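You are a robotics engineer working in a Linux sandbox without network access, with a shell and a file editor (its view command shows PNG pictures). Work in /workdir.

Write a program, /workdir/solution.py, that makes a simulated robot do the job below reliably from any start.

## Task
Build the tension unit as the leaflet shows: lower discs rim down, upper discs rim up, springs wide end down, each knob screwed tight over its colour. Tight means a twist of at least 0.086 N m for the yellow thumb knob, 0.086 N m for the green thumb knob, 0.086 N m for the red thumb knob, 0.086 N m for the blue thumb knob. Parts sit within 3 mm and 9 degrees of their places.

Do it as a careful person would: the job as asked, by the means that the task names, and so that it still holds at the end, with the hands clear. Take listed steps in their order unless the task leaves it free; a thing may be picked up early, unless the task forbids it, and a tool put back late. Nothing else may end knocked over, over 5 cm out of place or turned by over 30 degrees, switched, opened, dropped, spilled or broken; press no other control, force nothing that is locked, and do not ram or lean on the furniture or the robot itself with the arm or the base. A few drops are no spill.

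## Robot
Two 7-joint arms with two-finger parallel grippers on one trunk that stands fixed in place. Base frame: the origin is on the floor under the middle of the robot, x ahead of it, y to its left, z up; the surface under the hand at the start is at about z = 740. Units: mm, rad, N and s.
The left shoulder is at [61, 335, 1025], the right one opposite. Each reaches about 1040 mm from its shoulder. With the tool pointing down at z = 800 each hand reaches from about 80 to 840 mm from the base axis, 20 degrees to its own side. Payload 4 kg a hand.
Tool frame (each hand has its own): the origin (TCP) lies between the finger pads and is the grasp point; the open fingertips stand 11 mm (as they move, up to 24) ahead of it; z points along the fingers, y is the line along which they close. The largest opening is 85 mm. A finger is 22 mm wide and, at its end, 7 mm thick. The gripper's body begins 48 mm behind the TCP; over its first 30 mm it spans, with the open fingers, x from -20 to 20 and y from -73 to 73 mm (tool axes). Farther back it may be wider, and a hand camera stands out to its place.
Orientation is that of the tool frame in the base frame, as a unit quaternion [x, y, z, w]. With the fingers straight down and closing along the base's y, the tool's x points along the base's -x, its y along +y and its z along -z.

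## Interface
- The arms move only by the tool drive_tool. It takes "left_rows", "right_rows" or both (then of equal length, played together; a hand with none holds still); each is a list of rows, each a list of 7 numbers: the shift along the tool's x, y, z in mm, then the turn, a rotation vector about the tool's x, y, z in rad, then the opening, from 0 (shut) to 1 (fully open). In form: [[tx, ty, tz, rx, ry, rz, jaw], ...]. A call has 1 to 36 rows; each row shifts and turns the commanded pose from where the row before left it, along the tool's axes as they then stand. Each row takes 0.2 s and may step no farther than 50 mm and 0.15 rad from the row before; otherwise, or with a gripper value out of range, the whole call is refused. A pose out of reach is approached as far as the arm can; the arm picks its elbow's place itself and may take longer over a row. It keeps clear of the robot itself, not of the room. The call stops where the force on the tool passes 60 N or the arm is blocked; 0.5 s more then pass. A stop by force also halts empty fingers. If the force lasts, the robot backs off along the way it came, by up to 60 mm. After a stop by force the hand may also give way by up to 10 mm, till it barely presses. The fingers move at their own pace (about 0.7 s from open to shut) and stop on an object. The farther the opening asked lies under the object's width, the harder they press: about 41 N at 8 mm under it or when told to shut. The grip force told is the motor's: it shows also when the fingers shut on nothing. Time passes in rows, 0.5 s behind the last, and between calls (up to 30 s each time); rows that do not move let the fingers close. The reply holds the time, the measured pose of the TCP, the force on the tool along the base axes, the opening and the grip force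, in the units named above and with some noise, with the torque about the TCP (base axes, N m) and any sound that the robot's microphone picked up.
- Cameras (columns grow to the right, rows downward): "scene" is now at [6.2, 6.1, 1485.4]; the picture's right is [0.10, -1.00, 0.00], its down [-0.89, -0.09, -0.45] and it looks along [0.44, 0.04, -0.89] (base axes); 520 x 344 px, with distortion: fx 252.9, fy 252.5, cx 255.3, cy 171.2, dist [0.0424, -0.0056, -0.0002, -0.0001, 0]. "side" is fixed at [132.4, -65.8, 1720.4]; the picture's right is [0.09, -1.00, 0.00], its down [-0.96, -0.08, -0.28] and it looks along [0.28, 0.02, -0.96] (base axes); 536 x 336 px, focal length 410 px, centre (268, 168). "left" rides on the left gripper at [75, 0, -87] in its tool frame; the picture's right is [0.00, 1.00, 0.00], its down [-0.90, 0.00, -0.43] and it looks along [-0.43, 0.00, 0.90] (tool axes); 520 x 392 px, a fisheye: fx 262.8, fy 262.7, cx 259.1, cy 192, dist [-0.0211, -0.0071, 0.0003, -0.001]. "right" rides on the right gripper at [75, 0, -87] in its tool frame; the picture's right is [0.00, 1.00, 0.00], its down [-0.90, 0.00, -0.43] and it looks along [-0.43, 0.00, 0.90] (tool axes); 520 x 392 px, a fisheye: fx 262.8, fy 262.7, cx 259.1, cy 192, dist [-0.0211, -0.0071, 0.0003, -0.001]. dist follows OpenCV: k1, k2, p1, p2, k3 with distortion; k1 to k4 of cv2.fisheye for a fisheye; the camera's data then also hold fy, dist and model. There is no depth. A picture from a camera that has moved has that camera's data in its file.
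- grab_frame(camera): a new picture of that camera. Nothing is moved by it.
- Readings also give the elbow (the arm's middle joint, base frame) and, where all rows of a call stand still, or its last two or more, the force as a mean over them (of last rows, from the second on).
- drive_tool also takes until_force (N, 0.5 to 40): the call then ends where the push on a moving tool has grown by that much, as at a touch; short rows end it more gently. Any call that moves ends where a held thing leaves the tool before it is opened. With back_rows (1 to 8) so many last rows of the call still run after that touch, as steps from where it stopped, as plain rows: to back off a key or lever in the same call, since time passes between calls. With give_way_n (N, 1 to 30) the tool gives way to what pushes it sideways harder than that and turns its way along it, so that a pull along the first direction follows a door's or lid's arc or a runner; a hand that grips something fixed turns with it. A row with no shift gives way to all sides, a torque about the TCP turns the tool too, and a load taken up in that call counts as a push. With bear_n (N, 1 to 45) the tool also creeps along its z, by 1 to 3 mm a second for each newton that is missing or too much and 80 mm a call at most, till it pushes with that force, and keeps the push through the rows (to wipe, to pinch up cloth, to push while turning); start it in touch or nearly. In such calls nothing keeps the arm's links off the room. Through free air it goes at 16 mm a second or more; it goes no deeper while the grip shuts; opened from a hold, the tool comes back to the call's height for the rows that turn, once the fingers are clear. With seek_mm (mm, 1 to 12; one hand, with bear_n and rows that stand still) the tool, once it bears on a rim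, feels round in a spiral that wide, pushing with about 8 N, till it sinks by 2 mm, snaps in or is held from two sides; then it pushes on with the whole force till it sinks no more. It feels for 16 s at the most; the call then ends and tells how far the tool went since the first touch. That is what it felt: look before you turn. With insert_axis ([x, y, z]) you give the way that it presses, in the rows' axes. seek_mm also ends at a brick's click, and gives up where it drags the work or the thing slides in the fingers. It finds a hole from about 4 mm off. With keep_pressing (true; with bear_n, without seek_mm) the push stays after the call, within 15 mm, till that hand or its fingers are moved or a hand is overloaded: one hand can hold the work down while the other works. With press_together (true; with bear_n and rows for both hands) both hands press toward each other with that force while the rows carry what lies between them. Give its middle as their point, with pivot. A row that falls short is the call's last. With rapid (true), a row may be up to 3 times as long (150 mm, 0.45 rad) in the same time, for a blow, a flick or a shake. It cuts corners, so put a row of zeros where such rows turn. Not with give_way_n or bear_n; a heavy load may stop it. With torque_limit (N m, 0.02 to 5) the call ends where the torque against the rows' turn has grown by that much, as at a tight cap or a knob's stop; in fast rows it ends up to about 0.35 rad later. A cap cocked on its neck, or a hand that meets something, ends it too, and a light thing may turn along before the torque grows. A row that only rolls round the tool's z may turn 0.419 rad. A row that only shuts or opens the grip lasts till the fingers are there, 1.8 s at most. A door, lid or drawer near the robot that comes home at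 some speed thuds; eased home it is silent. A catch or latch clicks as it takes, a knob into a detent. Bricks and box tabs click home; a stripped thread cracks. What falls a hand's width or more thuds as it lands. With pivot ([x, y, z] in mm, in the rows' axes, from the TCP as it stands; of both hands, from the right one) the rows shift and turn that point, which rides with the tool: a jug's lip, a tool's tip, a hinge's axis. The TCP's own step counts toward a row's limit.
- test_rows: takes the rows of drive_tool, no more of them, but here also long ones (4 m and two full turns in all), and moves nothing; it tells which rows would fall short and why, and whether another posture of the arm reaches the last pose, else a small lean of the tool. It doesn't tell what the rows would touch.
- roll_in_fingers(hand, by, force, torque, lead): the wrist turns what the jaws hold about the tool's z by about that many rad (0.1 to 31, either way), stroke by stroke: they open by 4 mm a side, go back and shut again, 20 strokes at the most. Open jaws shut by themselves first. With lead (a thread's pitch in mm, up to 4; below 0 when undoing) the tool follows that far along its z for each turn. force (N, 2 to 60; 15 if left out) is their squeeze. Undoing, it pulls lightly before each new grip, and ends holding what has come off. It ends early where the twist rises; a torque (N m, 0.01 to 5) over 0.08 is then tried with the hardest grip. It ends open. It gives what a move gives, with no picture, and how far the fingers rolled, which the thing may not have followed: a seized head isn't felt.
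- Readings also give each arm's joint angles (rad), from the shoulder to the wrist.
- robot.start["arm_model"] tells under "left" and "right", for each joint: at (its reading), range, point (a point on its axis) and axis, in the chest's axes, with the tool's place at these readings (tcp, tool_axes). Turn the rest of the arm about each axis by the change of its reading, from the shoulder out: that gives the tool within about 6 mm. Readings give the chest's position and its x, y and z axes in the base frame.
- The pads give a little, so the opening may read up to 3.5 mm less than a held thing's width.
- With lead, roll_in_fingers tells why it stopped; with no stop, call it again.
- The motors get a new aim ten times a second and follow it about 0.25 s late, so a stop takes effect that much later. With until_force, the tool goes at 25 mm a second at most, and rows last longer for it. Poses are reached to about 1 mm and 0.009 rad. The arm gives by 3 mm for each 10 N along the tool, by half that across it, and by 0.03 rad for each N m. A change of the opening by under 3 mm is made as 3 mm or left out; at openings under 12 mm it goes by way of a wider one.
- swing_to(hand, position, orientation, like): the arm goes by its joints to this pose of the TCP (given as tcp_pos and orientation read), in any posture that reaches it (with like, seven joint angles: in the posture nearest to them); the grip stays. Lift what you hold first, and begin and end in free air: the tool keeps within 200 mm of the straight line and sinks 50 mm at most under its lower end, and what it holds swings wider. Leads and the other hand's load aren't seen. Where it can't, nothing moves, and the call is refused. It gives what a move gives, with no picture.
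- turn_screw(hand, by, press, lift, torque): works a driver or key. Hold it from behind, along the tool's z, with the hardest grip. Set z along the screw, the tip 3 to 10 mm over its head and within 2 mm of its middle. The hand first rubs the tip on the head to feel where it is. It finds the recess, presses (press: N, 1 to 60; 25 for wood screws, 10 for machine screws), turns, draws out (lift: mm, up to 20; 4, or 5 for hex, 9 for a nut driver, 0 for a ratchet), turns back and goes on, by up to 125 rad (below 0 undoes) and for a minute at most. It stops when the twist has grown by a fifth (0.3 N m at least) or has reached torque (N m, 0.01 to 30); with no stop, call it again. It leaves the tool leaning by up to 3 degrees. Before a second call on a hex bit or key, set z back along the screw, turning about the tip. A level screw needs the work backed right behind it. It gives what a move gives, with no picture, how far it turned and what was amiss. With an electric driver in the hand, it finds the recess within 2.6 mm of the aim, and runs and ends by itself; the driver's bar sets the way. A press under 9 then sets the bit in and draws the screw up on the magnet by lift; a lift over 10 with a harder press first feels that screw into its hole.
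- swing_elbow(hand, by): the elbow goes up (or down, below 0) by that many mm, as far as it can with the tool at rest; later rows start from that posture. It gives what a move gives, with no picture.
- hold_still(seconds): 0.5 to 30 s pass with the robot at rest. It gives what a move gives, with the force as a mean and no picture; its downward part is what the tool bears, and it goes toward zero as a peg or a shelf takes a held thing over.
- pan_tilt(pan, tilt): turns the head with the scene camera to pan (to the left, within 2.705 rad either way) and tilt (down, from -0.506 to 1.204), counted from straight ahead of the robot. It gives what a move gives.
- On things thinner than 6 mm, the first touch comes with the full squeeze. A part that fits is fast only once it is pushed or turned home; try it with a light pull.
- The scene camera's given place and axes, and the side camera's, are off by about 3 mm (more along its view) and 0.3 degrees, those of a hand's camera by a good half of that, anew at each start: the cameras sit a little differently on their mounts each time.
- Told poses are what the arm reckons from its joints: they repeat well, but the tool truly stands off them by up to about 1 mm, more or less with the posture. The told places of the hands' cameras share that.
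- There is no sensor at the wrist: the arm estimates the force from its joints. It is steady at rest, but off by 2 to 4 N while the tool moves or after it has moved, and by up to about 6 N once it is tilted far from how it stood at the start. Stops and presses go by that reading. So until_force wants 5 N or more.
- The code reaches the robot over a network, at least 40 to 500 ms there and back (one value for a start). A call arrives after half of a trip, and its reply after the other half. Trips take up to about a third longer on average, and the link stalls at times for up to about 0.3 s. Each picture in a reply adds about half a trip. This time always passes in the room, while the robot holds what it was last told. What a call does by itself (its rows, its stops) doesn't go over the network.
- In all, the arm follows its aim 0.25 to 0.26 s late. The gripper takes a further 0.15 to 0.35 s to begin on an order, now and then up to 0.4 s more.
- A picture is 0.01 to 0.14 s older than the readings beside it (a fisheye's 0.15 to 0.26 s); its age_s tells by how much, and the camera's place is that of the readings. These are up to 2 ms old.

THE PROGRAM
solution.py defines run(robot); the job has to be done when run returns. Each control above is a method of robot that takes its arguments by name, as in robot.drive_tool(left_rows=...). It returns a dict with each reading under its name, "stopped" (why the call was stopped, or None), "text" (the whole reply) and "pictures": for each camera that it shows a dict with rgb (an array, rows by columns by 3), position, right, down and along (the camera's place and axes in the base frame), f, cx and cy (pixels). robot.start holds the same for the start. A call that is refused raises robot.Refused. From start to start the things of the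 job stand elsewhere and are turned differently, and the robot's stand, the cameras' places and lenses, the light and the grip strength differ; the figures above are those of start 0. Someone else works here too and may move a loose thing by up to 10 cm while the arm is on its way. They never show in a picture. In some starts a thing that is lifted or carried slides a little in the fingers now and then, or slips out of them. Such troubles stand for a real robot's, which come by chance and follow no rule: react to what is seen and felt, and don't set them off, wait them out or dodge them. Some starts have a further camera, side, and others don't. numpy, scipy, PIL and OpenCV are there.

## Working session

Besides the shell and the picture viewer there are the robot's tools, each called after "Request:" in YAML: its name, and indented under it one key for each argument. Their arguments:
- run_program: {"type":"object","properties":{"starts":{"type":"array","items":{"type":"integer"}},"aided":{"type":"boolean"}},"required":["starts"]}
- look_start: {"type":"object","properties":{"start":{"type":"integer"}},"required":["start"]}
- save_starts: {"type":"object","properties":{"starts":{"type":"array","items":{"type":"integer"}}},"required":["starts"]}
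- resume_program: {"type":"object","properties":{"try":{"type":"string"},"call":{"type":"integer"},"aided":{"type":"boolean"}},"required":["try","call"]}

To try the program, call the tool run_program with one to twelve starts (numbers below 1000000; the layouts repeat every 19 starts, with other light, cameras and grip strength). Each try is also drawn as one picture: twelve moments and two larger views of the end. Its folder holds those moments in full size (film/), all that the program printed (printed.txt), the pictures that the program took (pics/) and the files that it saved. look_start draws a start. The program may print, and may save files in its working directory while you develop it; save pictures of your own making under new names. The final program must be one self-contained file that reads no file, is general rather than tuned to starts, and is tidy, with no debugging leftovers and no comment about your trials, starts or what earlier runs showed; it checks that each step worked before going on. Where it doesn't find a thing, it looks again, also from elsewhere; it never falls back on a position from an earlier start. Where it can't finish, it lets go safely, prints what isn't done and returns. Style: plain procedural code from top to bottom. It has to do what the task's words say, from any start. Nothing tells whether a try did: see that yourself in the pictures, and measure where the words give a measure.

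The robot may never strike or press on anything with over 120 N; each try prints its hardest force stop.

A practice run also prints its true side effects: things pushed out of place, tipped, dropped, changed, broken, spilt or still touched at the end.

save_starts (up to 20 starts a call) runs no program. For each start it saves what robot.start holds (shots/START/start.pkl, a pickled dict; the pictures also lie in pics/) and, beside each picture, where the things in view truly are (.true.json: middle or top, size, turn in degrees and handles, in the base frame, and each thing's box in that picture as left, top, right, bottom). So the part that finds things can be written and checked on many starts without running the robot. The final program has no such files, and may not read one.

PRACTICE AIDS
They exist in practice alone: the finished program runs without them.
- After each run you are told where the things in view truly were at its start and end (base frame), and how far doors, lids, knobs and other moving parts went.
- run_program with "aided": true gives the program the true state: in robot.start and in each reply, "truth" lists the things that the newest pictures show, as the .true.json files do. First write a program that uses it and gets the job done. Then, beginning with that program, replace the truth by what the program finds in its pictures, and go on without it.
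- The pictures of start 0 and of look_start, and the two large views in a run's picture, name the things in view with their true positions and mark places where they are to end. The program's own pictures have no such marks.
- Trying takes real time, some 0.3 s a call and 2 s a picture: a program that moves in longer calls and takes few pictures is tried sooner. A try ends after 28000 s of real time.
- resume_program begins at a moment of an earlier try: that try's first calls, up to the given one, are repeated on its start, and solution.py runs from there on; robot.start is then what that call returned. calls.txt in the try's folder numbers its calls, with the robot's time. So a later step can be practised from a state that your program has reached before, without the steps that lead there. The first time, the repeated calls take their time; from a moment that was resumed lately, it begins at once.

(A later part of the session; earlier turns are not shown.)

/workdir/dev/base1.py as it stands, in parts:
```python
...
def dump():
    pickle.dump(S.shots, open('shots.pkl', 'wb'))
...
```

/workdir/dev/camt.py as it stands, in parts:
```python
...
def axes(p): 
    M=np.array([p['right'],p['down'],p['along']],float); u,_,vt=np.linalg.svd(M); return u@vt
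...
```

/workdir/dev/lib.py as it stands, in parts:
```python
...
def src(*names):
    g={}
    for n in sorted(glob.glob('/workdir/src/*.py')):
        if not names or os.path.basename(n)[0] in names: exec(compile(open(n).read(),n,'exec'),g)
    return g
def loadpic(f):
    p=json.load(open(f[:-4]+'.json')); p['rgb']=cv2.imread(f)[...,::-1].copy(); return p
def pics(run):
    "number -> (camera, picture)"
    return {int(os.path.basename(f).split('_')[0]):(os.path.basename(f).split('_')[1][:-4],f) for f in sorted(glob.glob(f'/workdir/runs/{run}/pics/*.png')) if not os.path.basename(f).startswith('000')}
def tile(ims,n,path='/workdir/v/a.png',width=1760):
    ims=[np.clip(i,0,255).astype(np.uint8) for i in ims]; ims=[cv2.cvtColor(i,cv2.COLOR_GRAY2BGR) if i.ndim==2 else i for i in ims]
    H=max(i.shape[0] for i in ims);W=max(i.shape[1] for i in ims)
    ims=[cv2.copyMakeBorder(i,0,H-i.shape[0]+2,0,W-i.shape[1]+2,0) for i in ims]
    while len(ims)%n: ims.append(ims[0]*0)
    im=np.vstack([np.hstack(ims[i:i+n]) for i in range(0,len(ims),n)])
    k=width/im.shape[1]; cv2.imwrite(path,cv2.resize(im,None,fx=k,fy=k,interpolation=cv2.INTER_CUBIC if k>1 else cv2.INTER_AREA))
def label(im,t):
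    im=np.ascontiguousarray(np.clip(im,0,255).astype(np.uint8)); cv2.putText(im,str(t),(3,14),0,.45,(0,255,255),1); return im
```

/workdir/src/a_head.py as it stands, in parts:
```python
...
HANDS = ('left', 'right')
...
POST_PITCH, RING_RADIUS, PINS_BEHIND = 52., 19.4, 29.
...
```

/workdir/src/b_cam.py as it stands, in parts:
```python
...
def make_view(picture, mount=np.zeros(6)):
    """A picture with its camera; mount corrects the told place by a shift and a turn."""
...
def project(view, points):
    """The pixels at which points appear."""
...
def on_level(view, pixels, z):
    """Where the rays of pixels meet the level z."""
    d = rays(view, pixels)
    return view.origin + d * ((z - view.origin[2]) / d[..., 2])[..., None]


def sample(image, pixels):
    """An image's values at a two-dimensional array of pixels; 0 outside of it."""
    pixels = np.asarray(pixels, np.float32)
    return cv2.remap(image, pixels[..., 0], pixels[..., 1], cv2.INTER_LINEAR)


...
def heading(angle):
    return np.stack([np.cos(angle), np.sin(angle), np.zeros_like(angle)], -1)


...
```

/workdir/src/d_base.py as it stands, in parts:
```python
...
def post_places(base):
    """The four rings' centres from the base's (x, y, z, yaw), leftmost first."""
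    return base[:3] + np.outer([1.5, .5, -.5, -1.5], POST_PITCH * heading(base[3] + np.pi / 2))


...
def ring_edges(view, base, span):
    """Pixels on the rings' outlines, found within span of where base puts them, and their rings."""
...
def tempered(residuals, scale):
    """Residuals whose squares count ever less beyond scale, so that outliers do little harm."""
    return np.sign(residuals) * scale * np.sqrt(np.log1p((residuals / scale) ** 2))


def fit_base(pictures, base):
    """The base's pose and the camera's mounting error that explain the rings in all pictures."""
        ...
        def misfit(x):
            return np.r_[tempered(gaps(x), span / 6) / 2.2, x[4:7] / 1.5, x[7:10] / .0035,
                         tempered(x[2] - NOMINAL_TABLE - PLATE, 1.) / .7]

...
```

```bash
cd /workdir; cat > dev/t12.py <<'E'
import sys; sys.path.insert(0,'dev')
from lib import *
g=src(); globals().update(g)
for s in (4,7,8,11):
    P=pics(f'014_start{s}'); L=json.load(open(f'runs/014_start{s}/log.json'))
    for h in HANDS:
        ps=[loadpic(P[n][1]) for n in P if P[n][0]==h][:8]
        c=[l for l in L if l['tag']=='cal' and l['hand']==h][0]
        b,m=fit_base(ps,np.array(c['base']))
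        E=[ring_edges(make_view(p,m),b,3) for p in ps]
        for freef in (0,1):
            def gaps(x): return np.concatenate([np.linalg.norm(on_level(make_view({**p,'rgb':0,'f':p['f']*(1+x[11]),'fy':p['fy']*(1+x[11])},x[4:10]),e[0],x[2])-post_places(x[:4])[e[1]],axis=1)-RING_RADIUS-x[10] for p,e in zip(ps,E)])
            f=lambda x:np.r_[tempered(gaps(x),.5)/2.2,x[4:7]/[1.5,1.5,3.5],x[7:10]/.0035,tempered(x[2]-768,1.)/.7,x[11]/(.05 if freef else 1e-5)]
            r=least_squares(f,np.r_[b,m,0,0],x_scale=[1,1,1,.01,1,1,1,.01,.01,.01,1,.01]); y=r.x
            print(s,h,'base',y[:3],np.degrees(y[3]).round(2),'mount',y[4:7],np.degrees(y[7:10]),'dr',y[10].round(2),'f%',(y[11]*100).round(2),'cost',round(r.cost,1),np.median(abs(gaps(y))).round(3))
E
python3 dev/t12.py
```

```text
4 left base [515.78  90.79 767.87] 0.13 mount [0.93 0.55 1.64] [ 0.06 -0.05  0.16] dr -0.18 f% -0.0 cost 8.5 0.147
4 left base [515.79  90.81 767.89] 0.14 mount [0.74 0.53 2.01] [ 0.07 -0.1   0.16] dr -0.18 f% -0.16 cost 8.3 0.144
4 right base [517.11  90.17 767.49] -0.05 mount [ 0.46 -1.35 -6.81] [ 0.42 -0.03  0.14] dr -0.08 f% -0.0 cost 16.7 0.188
4 right base [517.11  90.13 767.59] -0.06 mount [ 0.66 -1.25 -6.18] [0.41 0.03 0.14] dr -0.08 f% -0.25 cost 16.2 0.183
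7 left base [565.75  39.64 767.75] 0.05 mount [-0.66  1.12 -0.1 ] [ 0.03 -0.08  0.06] dr -0.21 f% 0.0 cost 4.2 0.09
7 left base [565.74  39.63 767.74] 0.04 mount [-0.59  1.11 -0.23] [ 0.03 -0.06  0.06] dr -0.21 f% 0.06 cost 4.1 0.091
7 right base [567.25  40.35 767.78] 0.01 mount [0.11 0.74 1.12] [ 0.24 -0.22  0.03] dr -0.14 f% 0.0 cost 9.0 0.14
7 right base [567.24  40.36 767.78] 0.01 mount [0.08 0.73 1.02] [ 0.24 -0.23  0.03] dr -0.14 f% 0.04 cost 9.0 0.141
8 left base [716.64  89.37 769.  ] 0.08 mount [ 0.83 -0.38  0.49] [ 0.09 -0.04  0.06] dr -0.17 f% -0.0 cost 8.3 0.148
8 left base [716.65  89.41 769.09] 0.09 mount [ 0.58 -0.37  0.9 ] [ 0.1  -0.11  0.06] dr -0.17 f% -0.2 cost 7.9 0.135
8 right base [716.11  89.52 767.74] 0.11 mount [-0.41  1.07 -2.53] [0.04 0.1  0.2 ] dr -0.32 f% 0.0 cost 7.3 0.126
8 right base [716.11  89.52 767.73] 0.11 mount [-0.44  1.06 -2.6 ] [0.04 0.09 0.19] dr -0.32 f% 0.03 cost 7.3 0.126
11 left base [465.64 140.41 768.65] -0.06 mount [-0.12  0.99 -0.54] [ 0.19  0.23 -0.31] dr -0.04 f% -0.0 cost 20.1 0.25
11 left base [465.65 140.46 768.75] -0.04 mount [-0.46  0.9   0.19] [ 0.24  0.13 -0.32] dr -0.04 f% -0.33 cost 19.5 0.245
11 right base [467.24 140.85 767.42] -0.03 mount [ 0.88 -0.38 -2.03] [-0.01  0.03  0.22] dr -0.14 f% 0.0 cost 16.6 0.215
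11 right base [467.24 140.85 767.41] -0.03 mount [ 0.85 -0.39 -2.13] [-0.01  0.02  0.22] dr -0.14 f% 0.04 cost 16.6 0.215
```

```bash
cd /workdir; sed -i 's|x\[4:7\] / 1.5, x|x[4:7] / [1.5, 1.5, 3.5], x|' src/d_base.py; cat >> dev/lib.py <<'E'
def load014(s,g):
    "list of (entry, view) with calibrated views"
    P=pics(f'014_start{s}'); L=json.load(open(f'/workdir/runs/014_start{s}/log.json')); out=[]; bases={}
    for h in ('left','right'):
        ps=[loadpic(P[n][1]) for n in P if P[n][0]==h]
        c=[l for l in L if l['tag']=='cal' and l['hand']==h][0]
        b,m=g['fit_base'](ps[:8],np.array(c['base'])); bases[h]=b
        es=[dict(tag='cal',hand=h,jaw=85,thing=None)]*5+[l for l in L if l['tag']!='cal' and l['hand']==h]
        assert len(es)==len(ps)
        out+=[(e,g['make_view'](p,m)) for e,p in zip(es,ps)]
    return out,bases
E
python3 - <<'E'
import sys; sys.path.insert(0,'dev')
from lib import *
g=src(); globals().update(g)
D={s:load014(s,g) for s in (4,7,8,11)}
pickle.dump(D,open('dev/d014.pkl','wb'))
ims=[label(v.rgb[::-1,::-1,::-1],f"{s} {e['hand']}") for s in (4,8,11) for e,v in D[s][0] if e['tag']=='survey']
tile(ims[:20],4,width=1900)
ims=[]
for s in D:
    for e,v in D[s][0]:
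        if e['tag']=='close' and 'bar' not in e['thing']['name']:
            u=project(v,e['thing']['centre']).round().astype(int)
            ims.append(cv2.resize(np.pad(v.rgb,((40,40),(40,40),(0,0)))[u[1]+4:u[1]+76,u[0]+4:u[0]+76][::-1,::-1,::-1],None,fx=2,fy=2,interpolation=cv2.INTER_CUBIC))
tile(ims,12,'v/b.png',1800)
E
```

```text
(no output)
```

View /workdir/v/a.png

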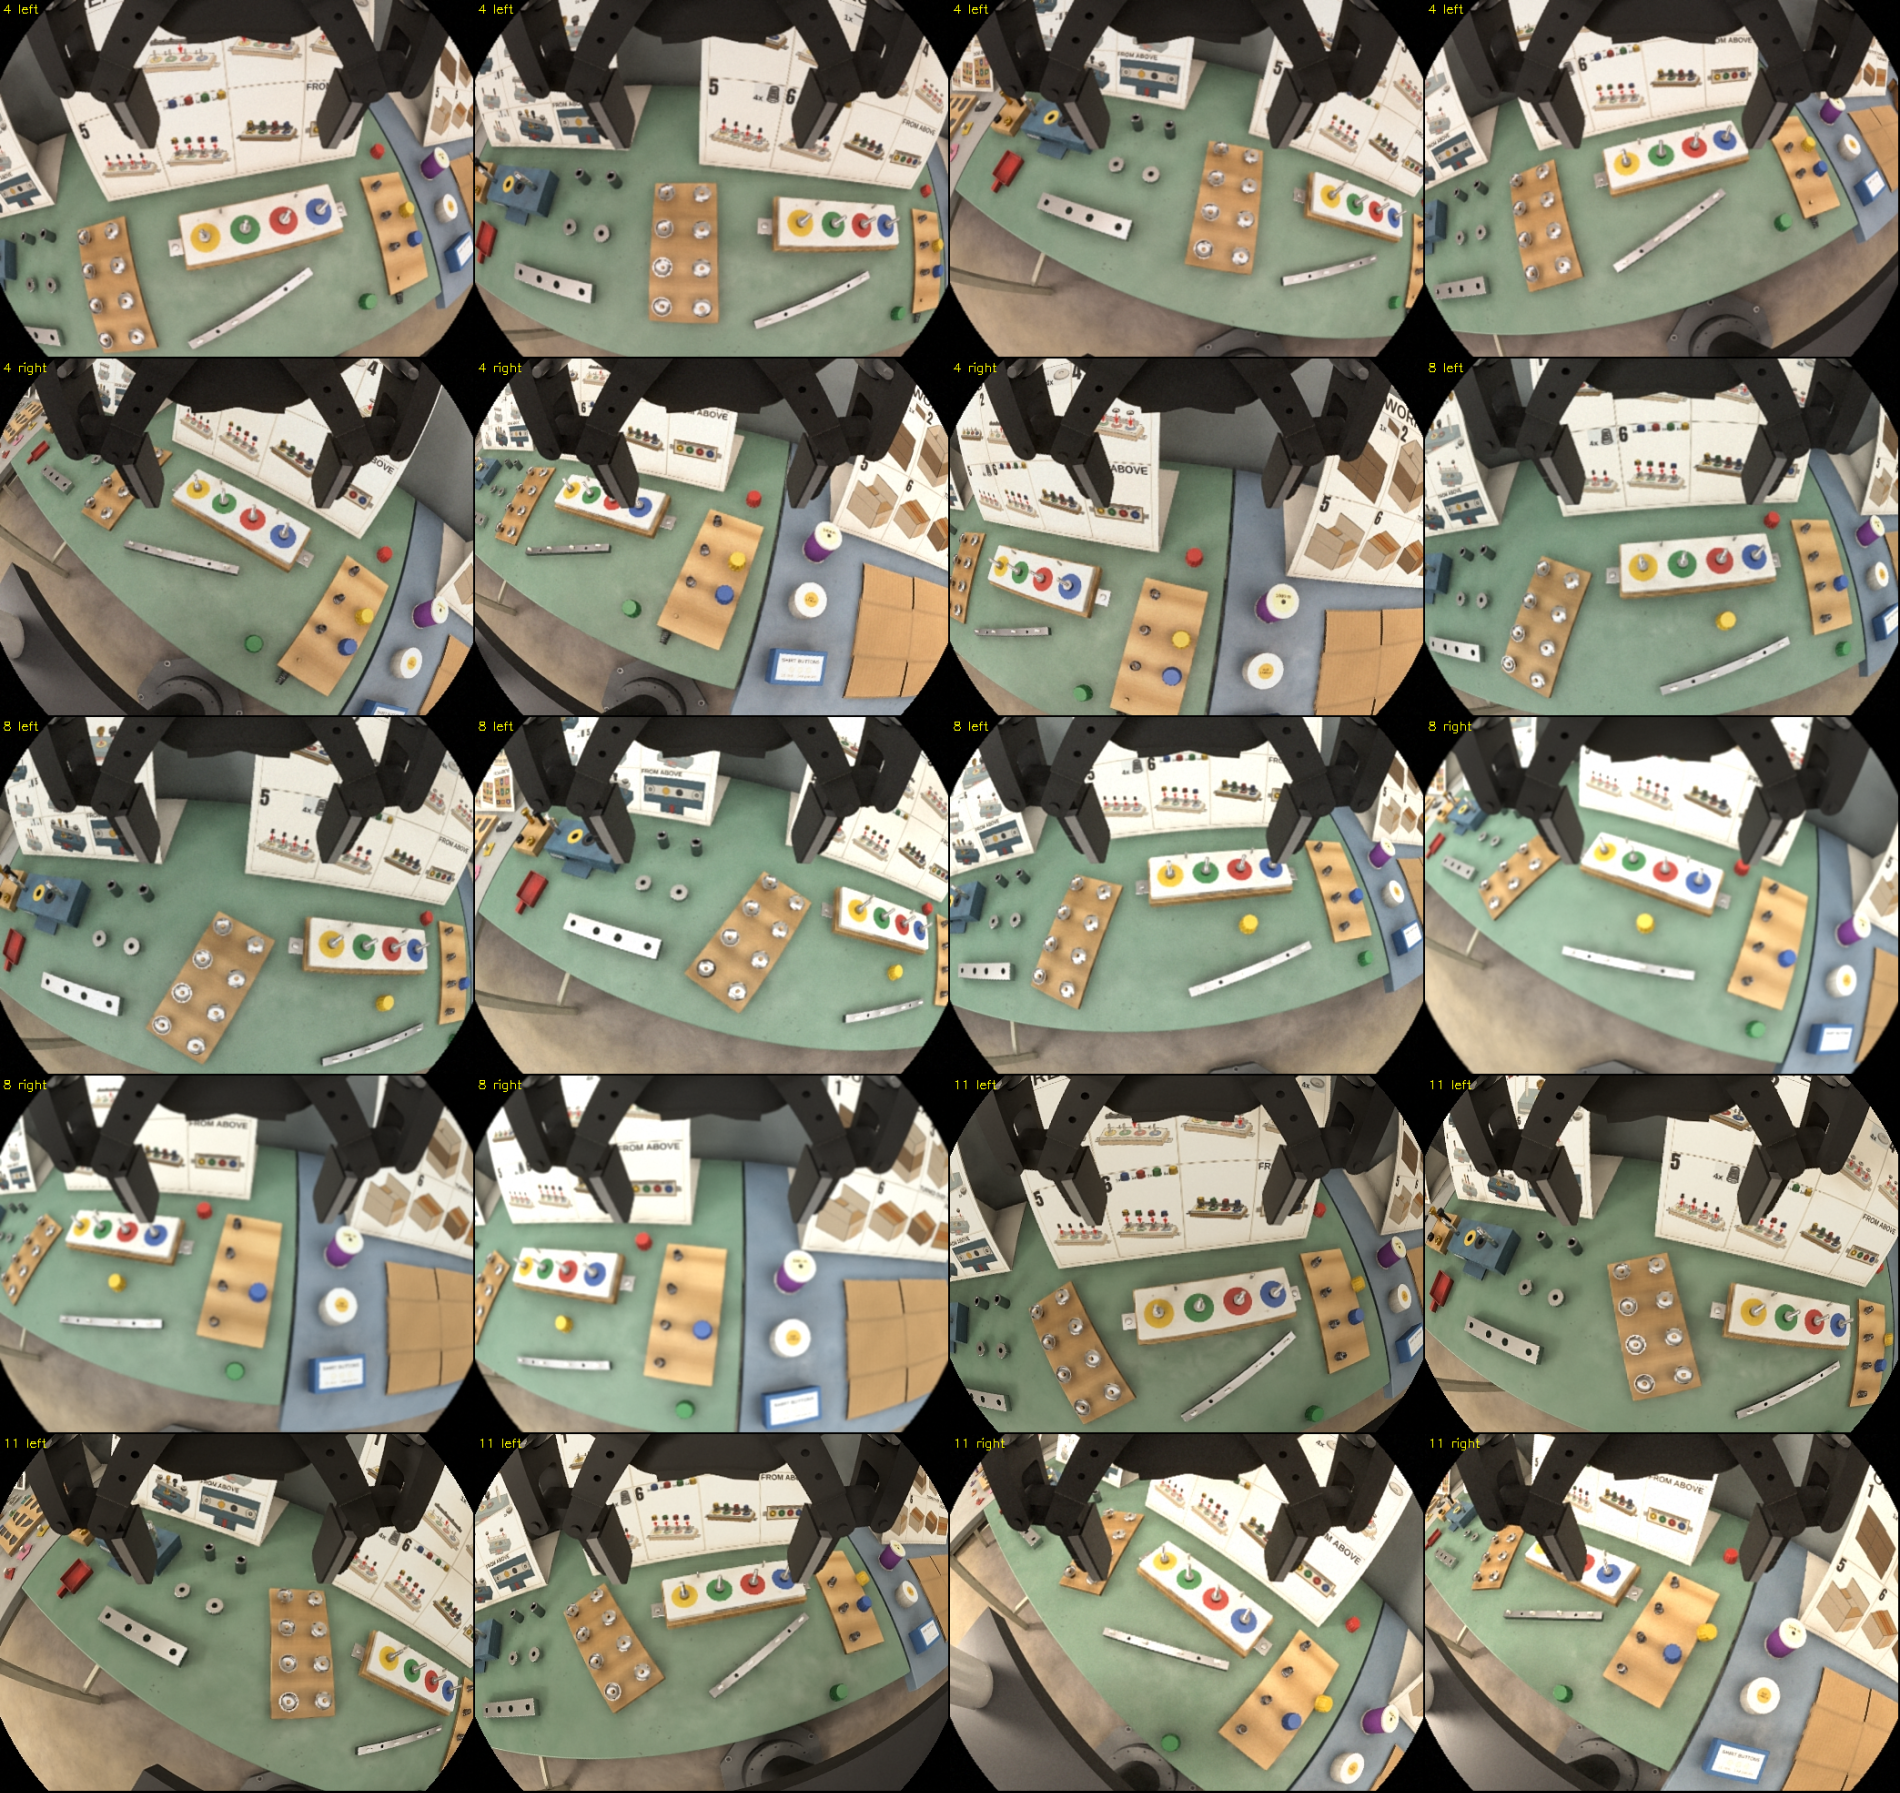

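View /workdir/v/b.png

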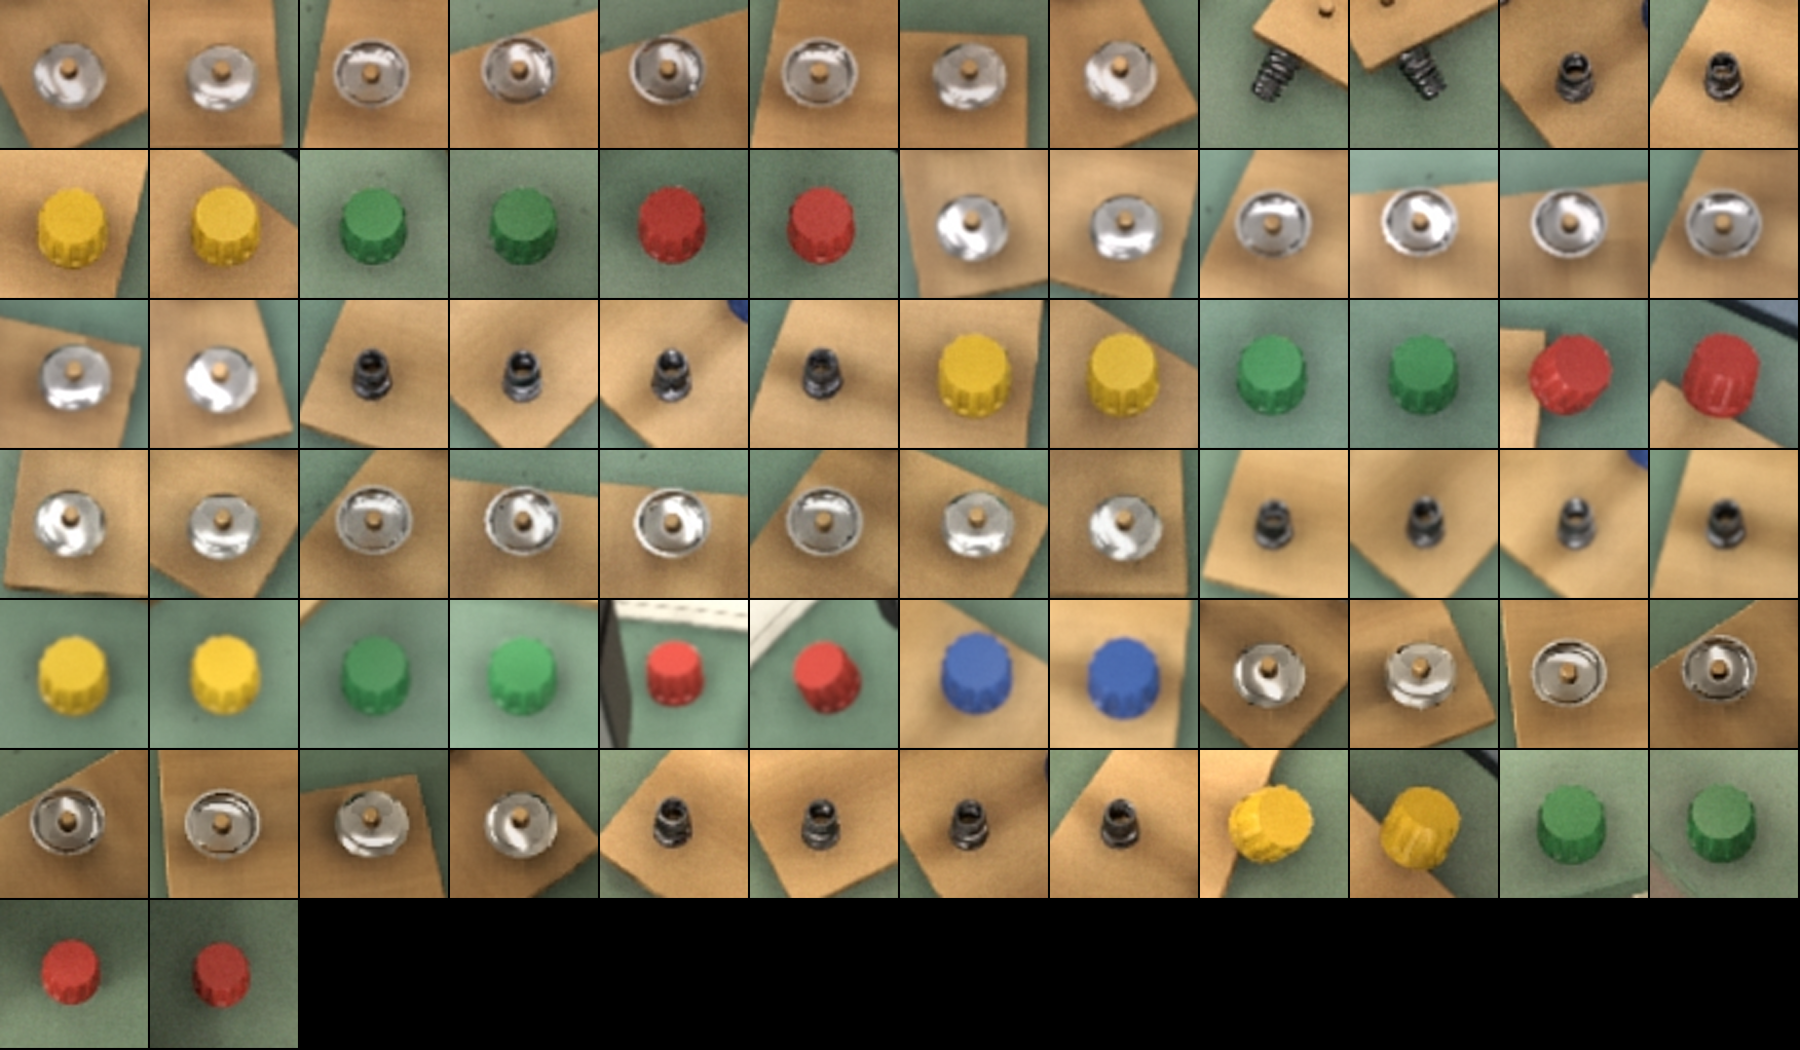

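```bash
cd /workdir; cat > dev/t13.py <<'E'
import sys; sys.path.insert(0,'dev')
from lib import *
g=src(); globals().update(g)
D=pickle.load(open('dev/d014.pkl','rb'))
def chroma(rgb):
    l=np.log(rgb+4); return np.stack([l[...,0]-l[...,1],l[...,2]-l[...,1]],-1)
def at(v,P): return sample(v.rgb,project(v,np.array(P)[None]))[0]
ang=heading(np.linspace(0,6.28,24))
plots=[]
for s in D:
  for h in HANDS:
    V=[(e,v) for e,v in D[s][0] if e['hand']==h]; b=D[s][1][h]
    W=np.array([np.median(np.concatenate([at(v,c+ang*23) for c in post_places(b)]),0) for e,v in V[:5]])
    w=np.median(chroma(W),0)
    print(s,h,'white',W.round()[[0,2,4]].tolist(),w)
    print('   rings',[np.median([np.median(chroma(at(v,c+ang*15)),0) for e,v in V[:5]],0)-w for c in post_places(b)])
    print('   table',np.array([np.median(chroma(at(v,b[:3]+[-75,0,-28]+ang*15)),0) for e,v in V[1:4]]).ravel()-np.tile(w,3))
    im=np.zeros((440,440),np.float32)
    for e,v in V[5:]:
        c=(chroma(cv2.GaussianBlur(v.rgb,(0,0),.8))-w)[v.rgb.max(-1)>50]
        im+=np.histogram2d(-c[:,1],c[:,0],440,[[-1.1,1.65],[-1.1,1.65]])[0]
    im=cv2.applyColorMap((np.log1p(im)*28).clip(0,255).astype(np.uint8),cv2.COLORMAP_JET)
    for k in np.arange(-1,1.6,.5):
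        q=int((k+1.1)*160); im[q,::4]=255; im[::4,q]=255
    plots.append(label(im,f'{s} {h}'))
    for e,v in V:
        if e['tag']=='close' and 'bar' not in e['thing']['name']:
            t=e['thing']; n=t['name']; r={'d':8,'s':4}.get(n.split()[1][0],6)
            a=at(v,np.array(t['centre'])+[0,0,6*('knob' in n)]+ang*r); o=at(v,np.array(t['centre'])+ang*19)
            if h=='right' or s==4: print('      ',n,np.median(a,0).round(),np.median(chroma(a),0)-w,'bg',np.median(o,0).round(),np.median(chroma(o),0)-w)
tile(plots,4)
E
python3 dev/t13.py | sed 's/array//g' | awk 'NR%2==1 || !/bg/'
```

```text
4 left white [[211.0, 194.0, 179.0], [222.0, 211.0, 199.0], [246.0, 231.0, 217.0]] [ 0.06 -0.06]
   rings [([ 0.17, -0.95], dtype=float32), ([-0.46, -0.39], dtype=float32), ([ 0.82, -0.08], dtype=float32), ([-0.21,  0.45], dtype=float32)]
   table [-0.12 -0.11 -0.12 -0.1  -0.13 -0.1 ]
       tension disc [177. 162. 149.] [ 0.02 -0.01] bg [177. 135.  91.] [ 0.21 -0.32]
       tension disc [144. 132. 122.] [ 0.02 -0.  ] bg [168. 129.  92.] [ 0.21 -0.34]
       tension disc [154. 139. 128.] [ 0.03 -0.01] bg [165. 122.  78.] [ 0.24 -0.35]
       tension disc [166. 152. 141.] [ 0.03 -0.01] bg [164. 123.  80.] [ 0.22 -0.35]
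4 right white [[226.0, 217.0, 202.0], [250.0, 242.0, 228.0], [218.0, 208.0, 194.0]] [ 0.05 -0.07]
   rings [([ 0.18, -0.87], dtype=float32), ([-0.48, -0.39], dtype=float32), ([ 0.8 , -0.06], dtype=float32), ([-0.24,  0.47], dtype=float32)]
   table [-0.13 -0.1  -0.12 -0.1  -0.13 -0.1 ]
       tension spring [69. 69. 64.] [-0.02  0.02] bg [128. 142. 116.] [-0.14 -0.12]
       tension spring [47. 41. 35.] [ 0.04 -0.02] bg [178. 138.  90.] [ 0.2  -0.33]
       yellow thumb knob [226. 179.  52.] [ 0.18 -1.11] bg [175. 132.  85.] [ 0.22 -0.35]
       green thumb knob [ 85. 141.  87.] [-0.54 -0.41] bg [114. 127. 105.] [-0.17 -0.13]
       red thumb knob [166.  58.  50.] [ 0.96 -0.08] bg [ 94. 110.  90.] [-0.19 -0.12]
7 left white [[236.0, 229.0, 224.0], [251.0, 243.0, 239.0], [224.0, 218.0, 213.0]] [ 0.03 -0.02]
   rings [([ 0.16, -0.86], dtype=float32), ([-0.52, -0.34], dtype=float32), ([ 0.75, -0.02], dtype=float32), ([-0.28,  0.48], dtype=float32)]
   table [-0.17 -0.07 -0.17 -0.07 -0.17 -0.07]
7 right white [[232.0, 226.0, 219.0], [239.0, 232.0, 226.0], [238.0, 231.0, 224.0]] [ 0.03 -0.03]
   rings [([ 0.16, -0.86], dtype=float32), ([-0.55, -0.36], dtype=float32), ([ 0.78, -0.02], dtype=float32), ([-0.29,  0.49], dtype=float32)]
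   table [-0.18 -0.08 -0.18 -0.07 -0.18 -0.08]
       tension spring [41. 36. 32.] [ 0.07 -0.06] bg [189. 152. 104.] [ 0.18 -0.32]
       tension spring [55. 54. 52.] [ 0.02 -0.  ] bg [217. 177. 129.] [ 0.17 -0.3 ]
       yellow thumb knob [222. 180.  55.] [ 0.18 -1.1 ] bg [172. 136.  92.] [ 0.2  -0.34]
       green thumb knob [ 87. 153. 101.] [-0.59 -0.38] bg [110. 134. 117.] [-0.21 -0.1 ]
       red thumb knob [180.  67.  61.] [ 0.91 -0.05] bg [101. 122. 101.] [-0.2 -0.1]
8 left white [[231.0, 225.0, 212.0], [252.0, 246.0, 232.0], [240.0, 234.0, 220.0]] [ 0.03 -0.06]
   rings [([ 0.17, -0.92], dtype=float32), ([-0.49, -0.36], dtype=float32), ([ 0.81, -0.05], dtype=float32), ([-0.26,  0.46], dtype=float32)]
   table [-0.16 -0.1  -0.16 -0.1  -0.16 -0.1 ]
8 right white [[255.0, 254.0, 244.0], [255.0, 255.0, 247.0], [255.0, 255.0, 255.0]] [ 0.   -0.03]
   rings [([ 0.16, -0.97], dtype=float32), ([-0.51, -0.42], dtype=float32), ([ 0.83, -0.09], dtype=float32), ([-0.27,  0.46], dtype=float32)]
   table [-0.16 -0.14 -0.14 -0.13 -0.15 -0.13]
       tension spring [71. 68. 63.] [ 0.02 -0.06] bg [210. 167. 111.] [ 0.21 -0.36]
       tension spring [67. 65. 60.] [ 0.06 -0.05] bg [219. 180. 126.] [ 0.19 -0.33]
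       yellow thumb knob [236. 197.  65.] [ 0.17 -1.04] bg [107. 128. 106.] [-0.16 -0.14]
       green thumb knob [ 85. 144.  93.] [-0.51 -0.39] bg [107. 128. 108.] [-0.17 -0.13]
       red thumb knob [243.  95.  82.] [ 0.91 -0.11] bg [121. 137. 114.] [-0.11 -0.14]
       blue thumb knob [ 87. 116. 179.] [-0.27  0.45] bg [194. 159. 111.] [ 0.19 -0.31]
11 left white [[228.0, 215.0, 190.0], [223.0, 212.0, 189.0], [182.0, 168.0, 147.0]] [ 0.06 -0.12]
   rings [([ 0.18, -0.96], dtype=float32), ([-0.47, -0.36], dtype=float32), ([ 0.82, -0.05], dtype=float32), ([-0.25,  0.49], dtype=float32)]
   table [-0.16 -0.1  -0.15 -0.09 -0.17 -0.1 ]
11 right white [[255.0, 250.0, 225.0], [254.0, 248.0, 224.0], [253.0, 234.0, 206.0]] [ 0.02 -0.1 ]
   rings [([ 0.19, -0.91], dtype=float32), ([-0.46, -0.39], dtype=float32), ([ 0.83, -0.07], dtype=float32), ([-0.2 ,  0.46], dtype=float32)]
   table [-0.11 -0.11 -0.1  -0.11 -0.12 -0.12]
       tension spring [51. 45. 38.] [ 0.09 -0.09] bg [194. 151.  96.] [ 0.24 -0.34]
       tension spring [65. 54. 47.] [ 0.12 -0.06] bg [182. 141.  90.] [ 0.23 -0.34]
       yellow thumb knob [244. 187.  56.] [ 0.23 -1.05] bg [118. 131.  95.] [-0.11 -0.15]
       green thumb knob [ 90. 141.  84.] [-0.46 -0.39] bg [124. 139. 109.] [-0.12 -0.12]
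       red thumb knob [186.  67.  55.] [ 0.95 -0.08] bg [83. 94. 74.] [-0.14 -0.13]
```

View /workdir/v/a.png

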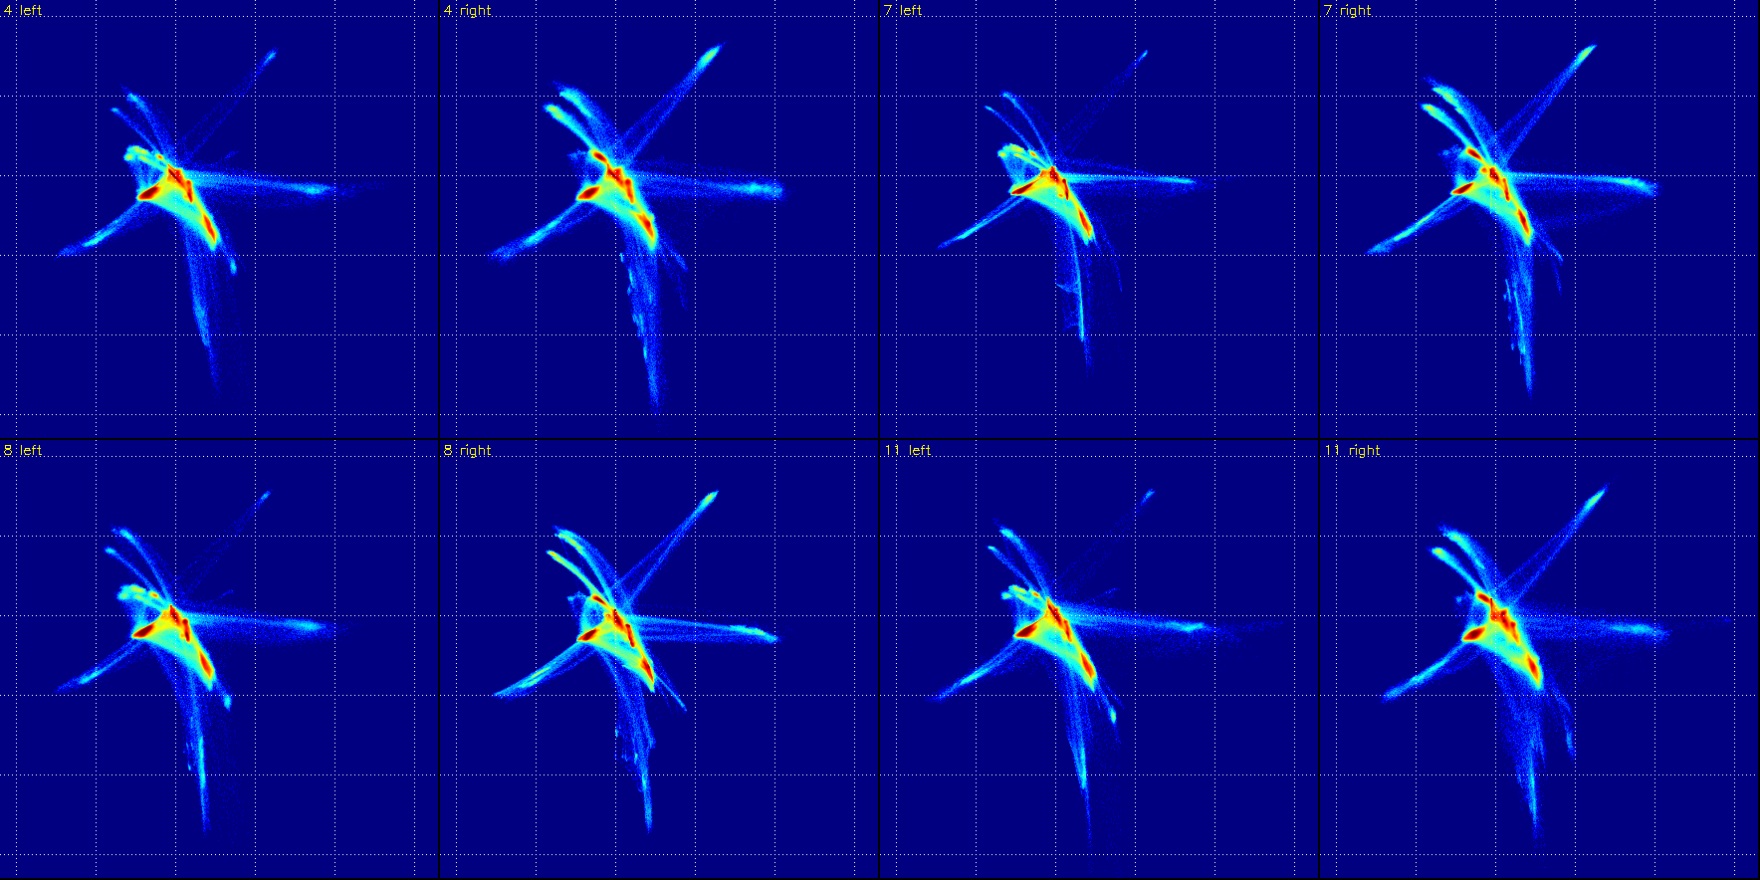

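```bash
cd /workdir; cat > dev/t14.py <<'E'
import sys; sys.path.insert(0,'dev')
from lib import *
g=src(); globals().update(g)
D=pickle.load(open('dev/d014.pkl','rb'))
def strip(v,c,yaw,z):
    s,t=np.meshgrid(np.arange(-110,110,.25),np.arange(-16,16,.25))
    P=np.array([*c[:2],z])+s[...,None]*heading(yaw)+t[...,None]*heading(yaw+np.pi/2)
    return sample(v.rgb,project(v,P))[...,::-1]
ims=[]
for s in D:
    for e,v in D[s][0]:
        if e['tag']=='close' and 'bar' in e['thing']['name']:
            t=e['thing']; ims.append(strip(v,t['centre'],np.radians(t['yaw']),750))
S=pickle.load(open('runs/005_start0/shots.pkl','rb')); m=np.r_[-1.89,-.13,-.18,np.radians([.28,-.09,-.14])]
for i in range(6):
    v=make_view(S[i]['pic'],m); u=make_view(S[i]['pic']); R=np.array([u.axes[1]*-.902+u.axes[2]*-.4316,u.axes[0],u.axes[1]*-.4316+u.axes[2]*.902]).T
    tcp=u.origin-R@[75,0,-87]; yaw=np.arctan2(-R[1,0],-R[0,0])
    ims.append(label(strip(v,tcp if i<5 else tcp+[28,0,0],yaw,750 if i in(0,5) else tcp[2]-16),S[i]['tag']))
tile(ims,2)
E
python3 dev/t14.py
```

```text
(no output)
```

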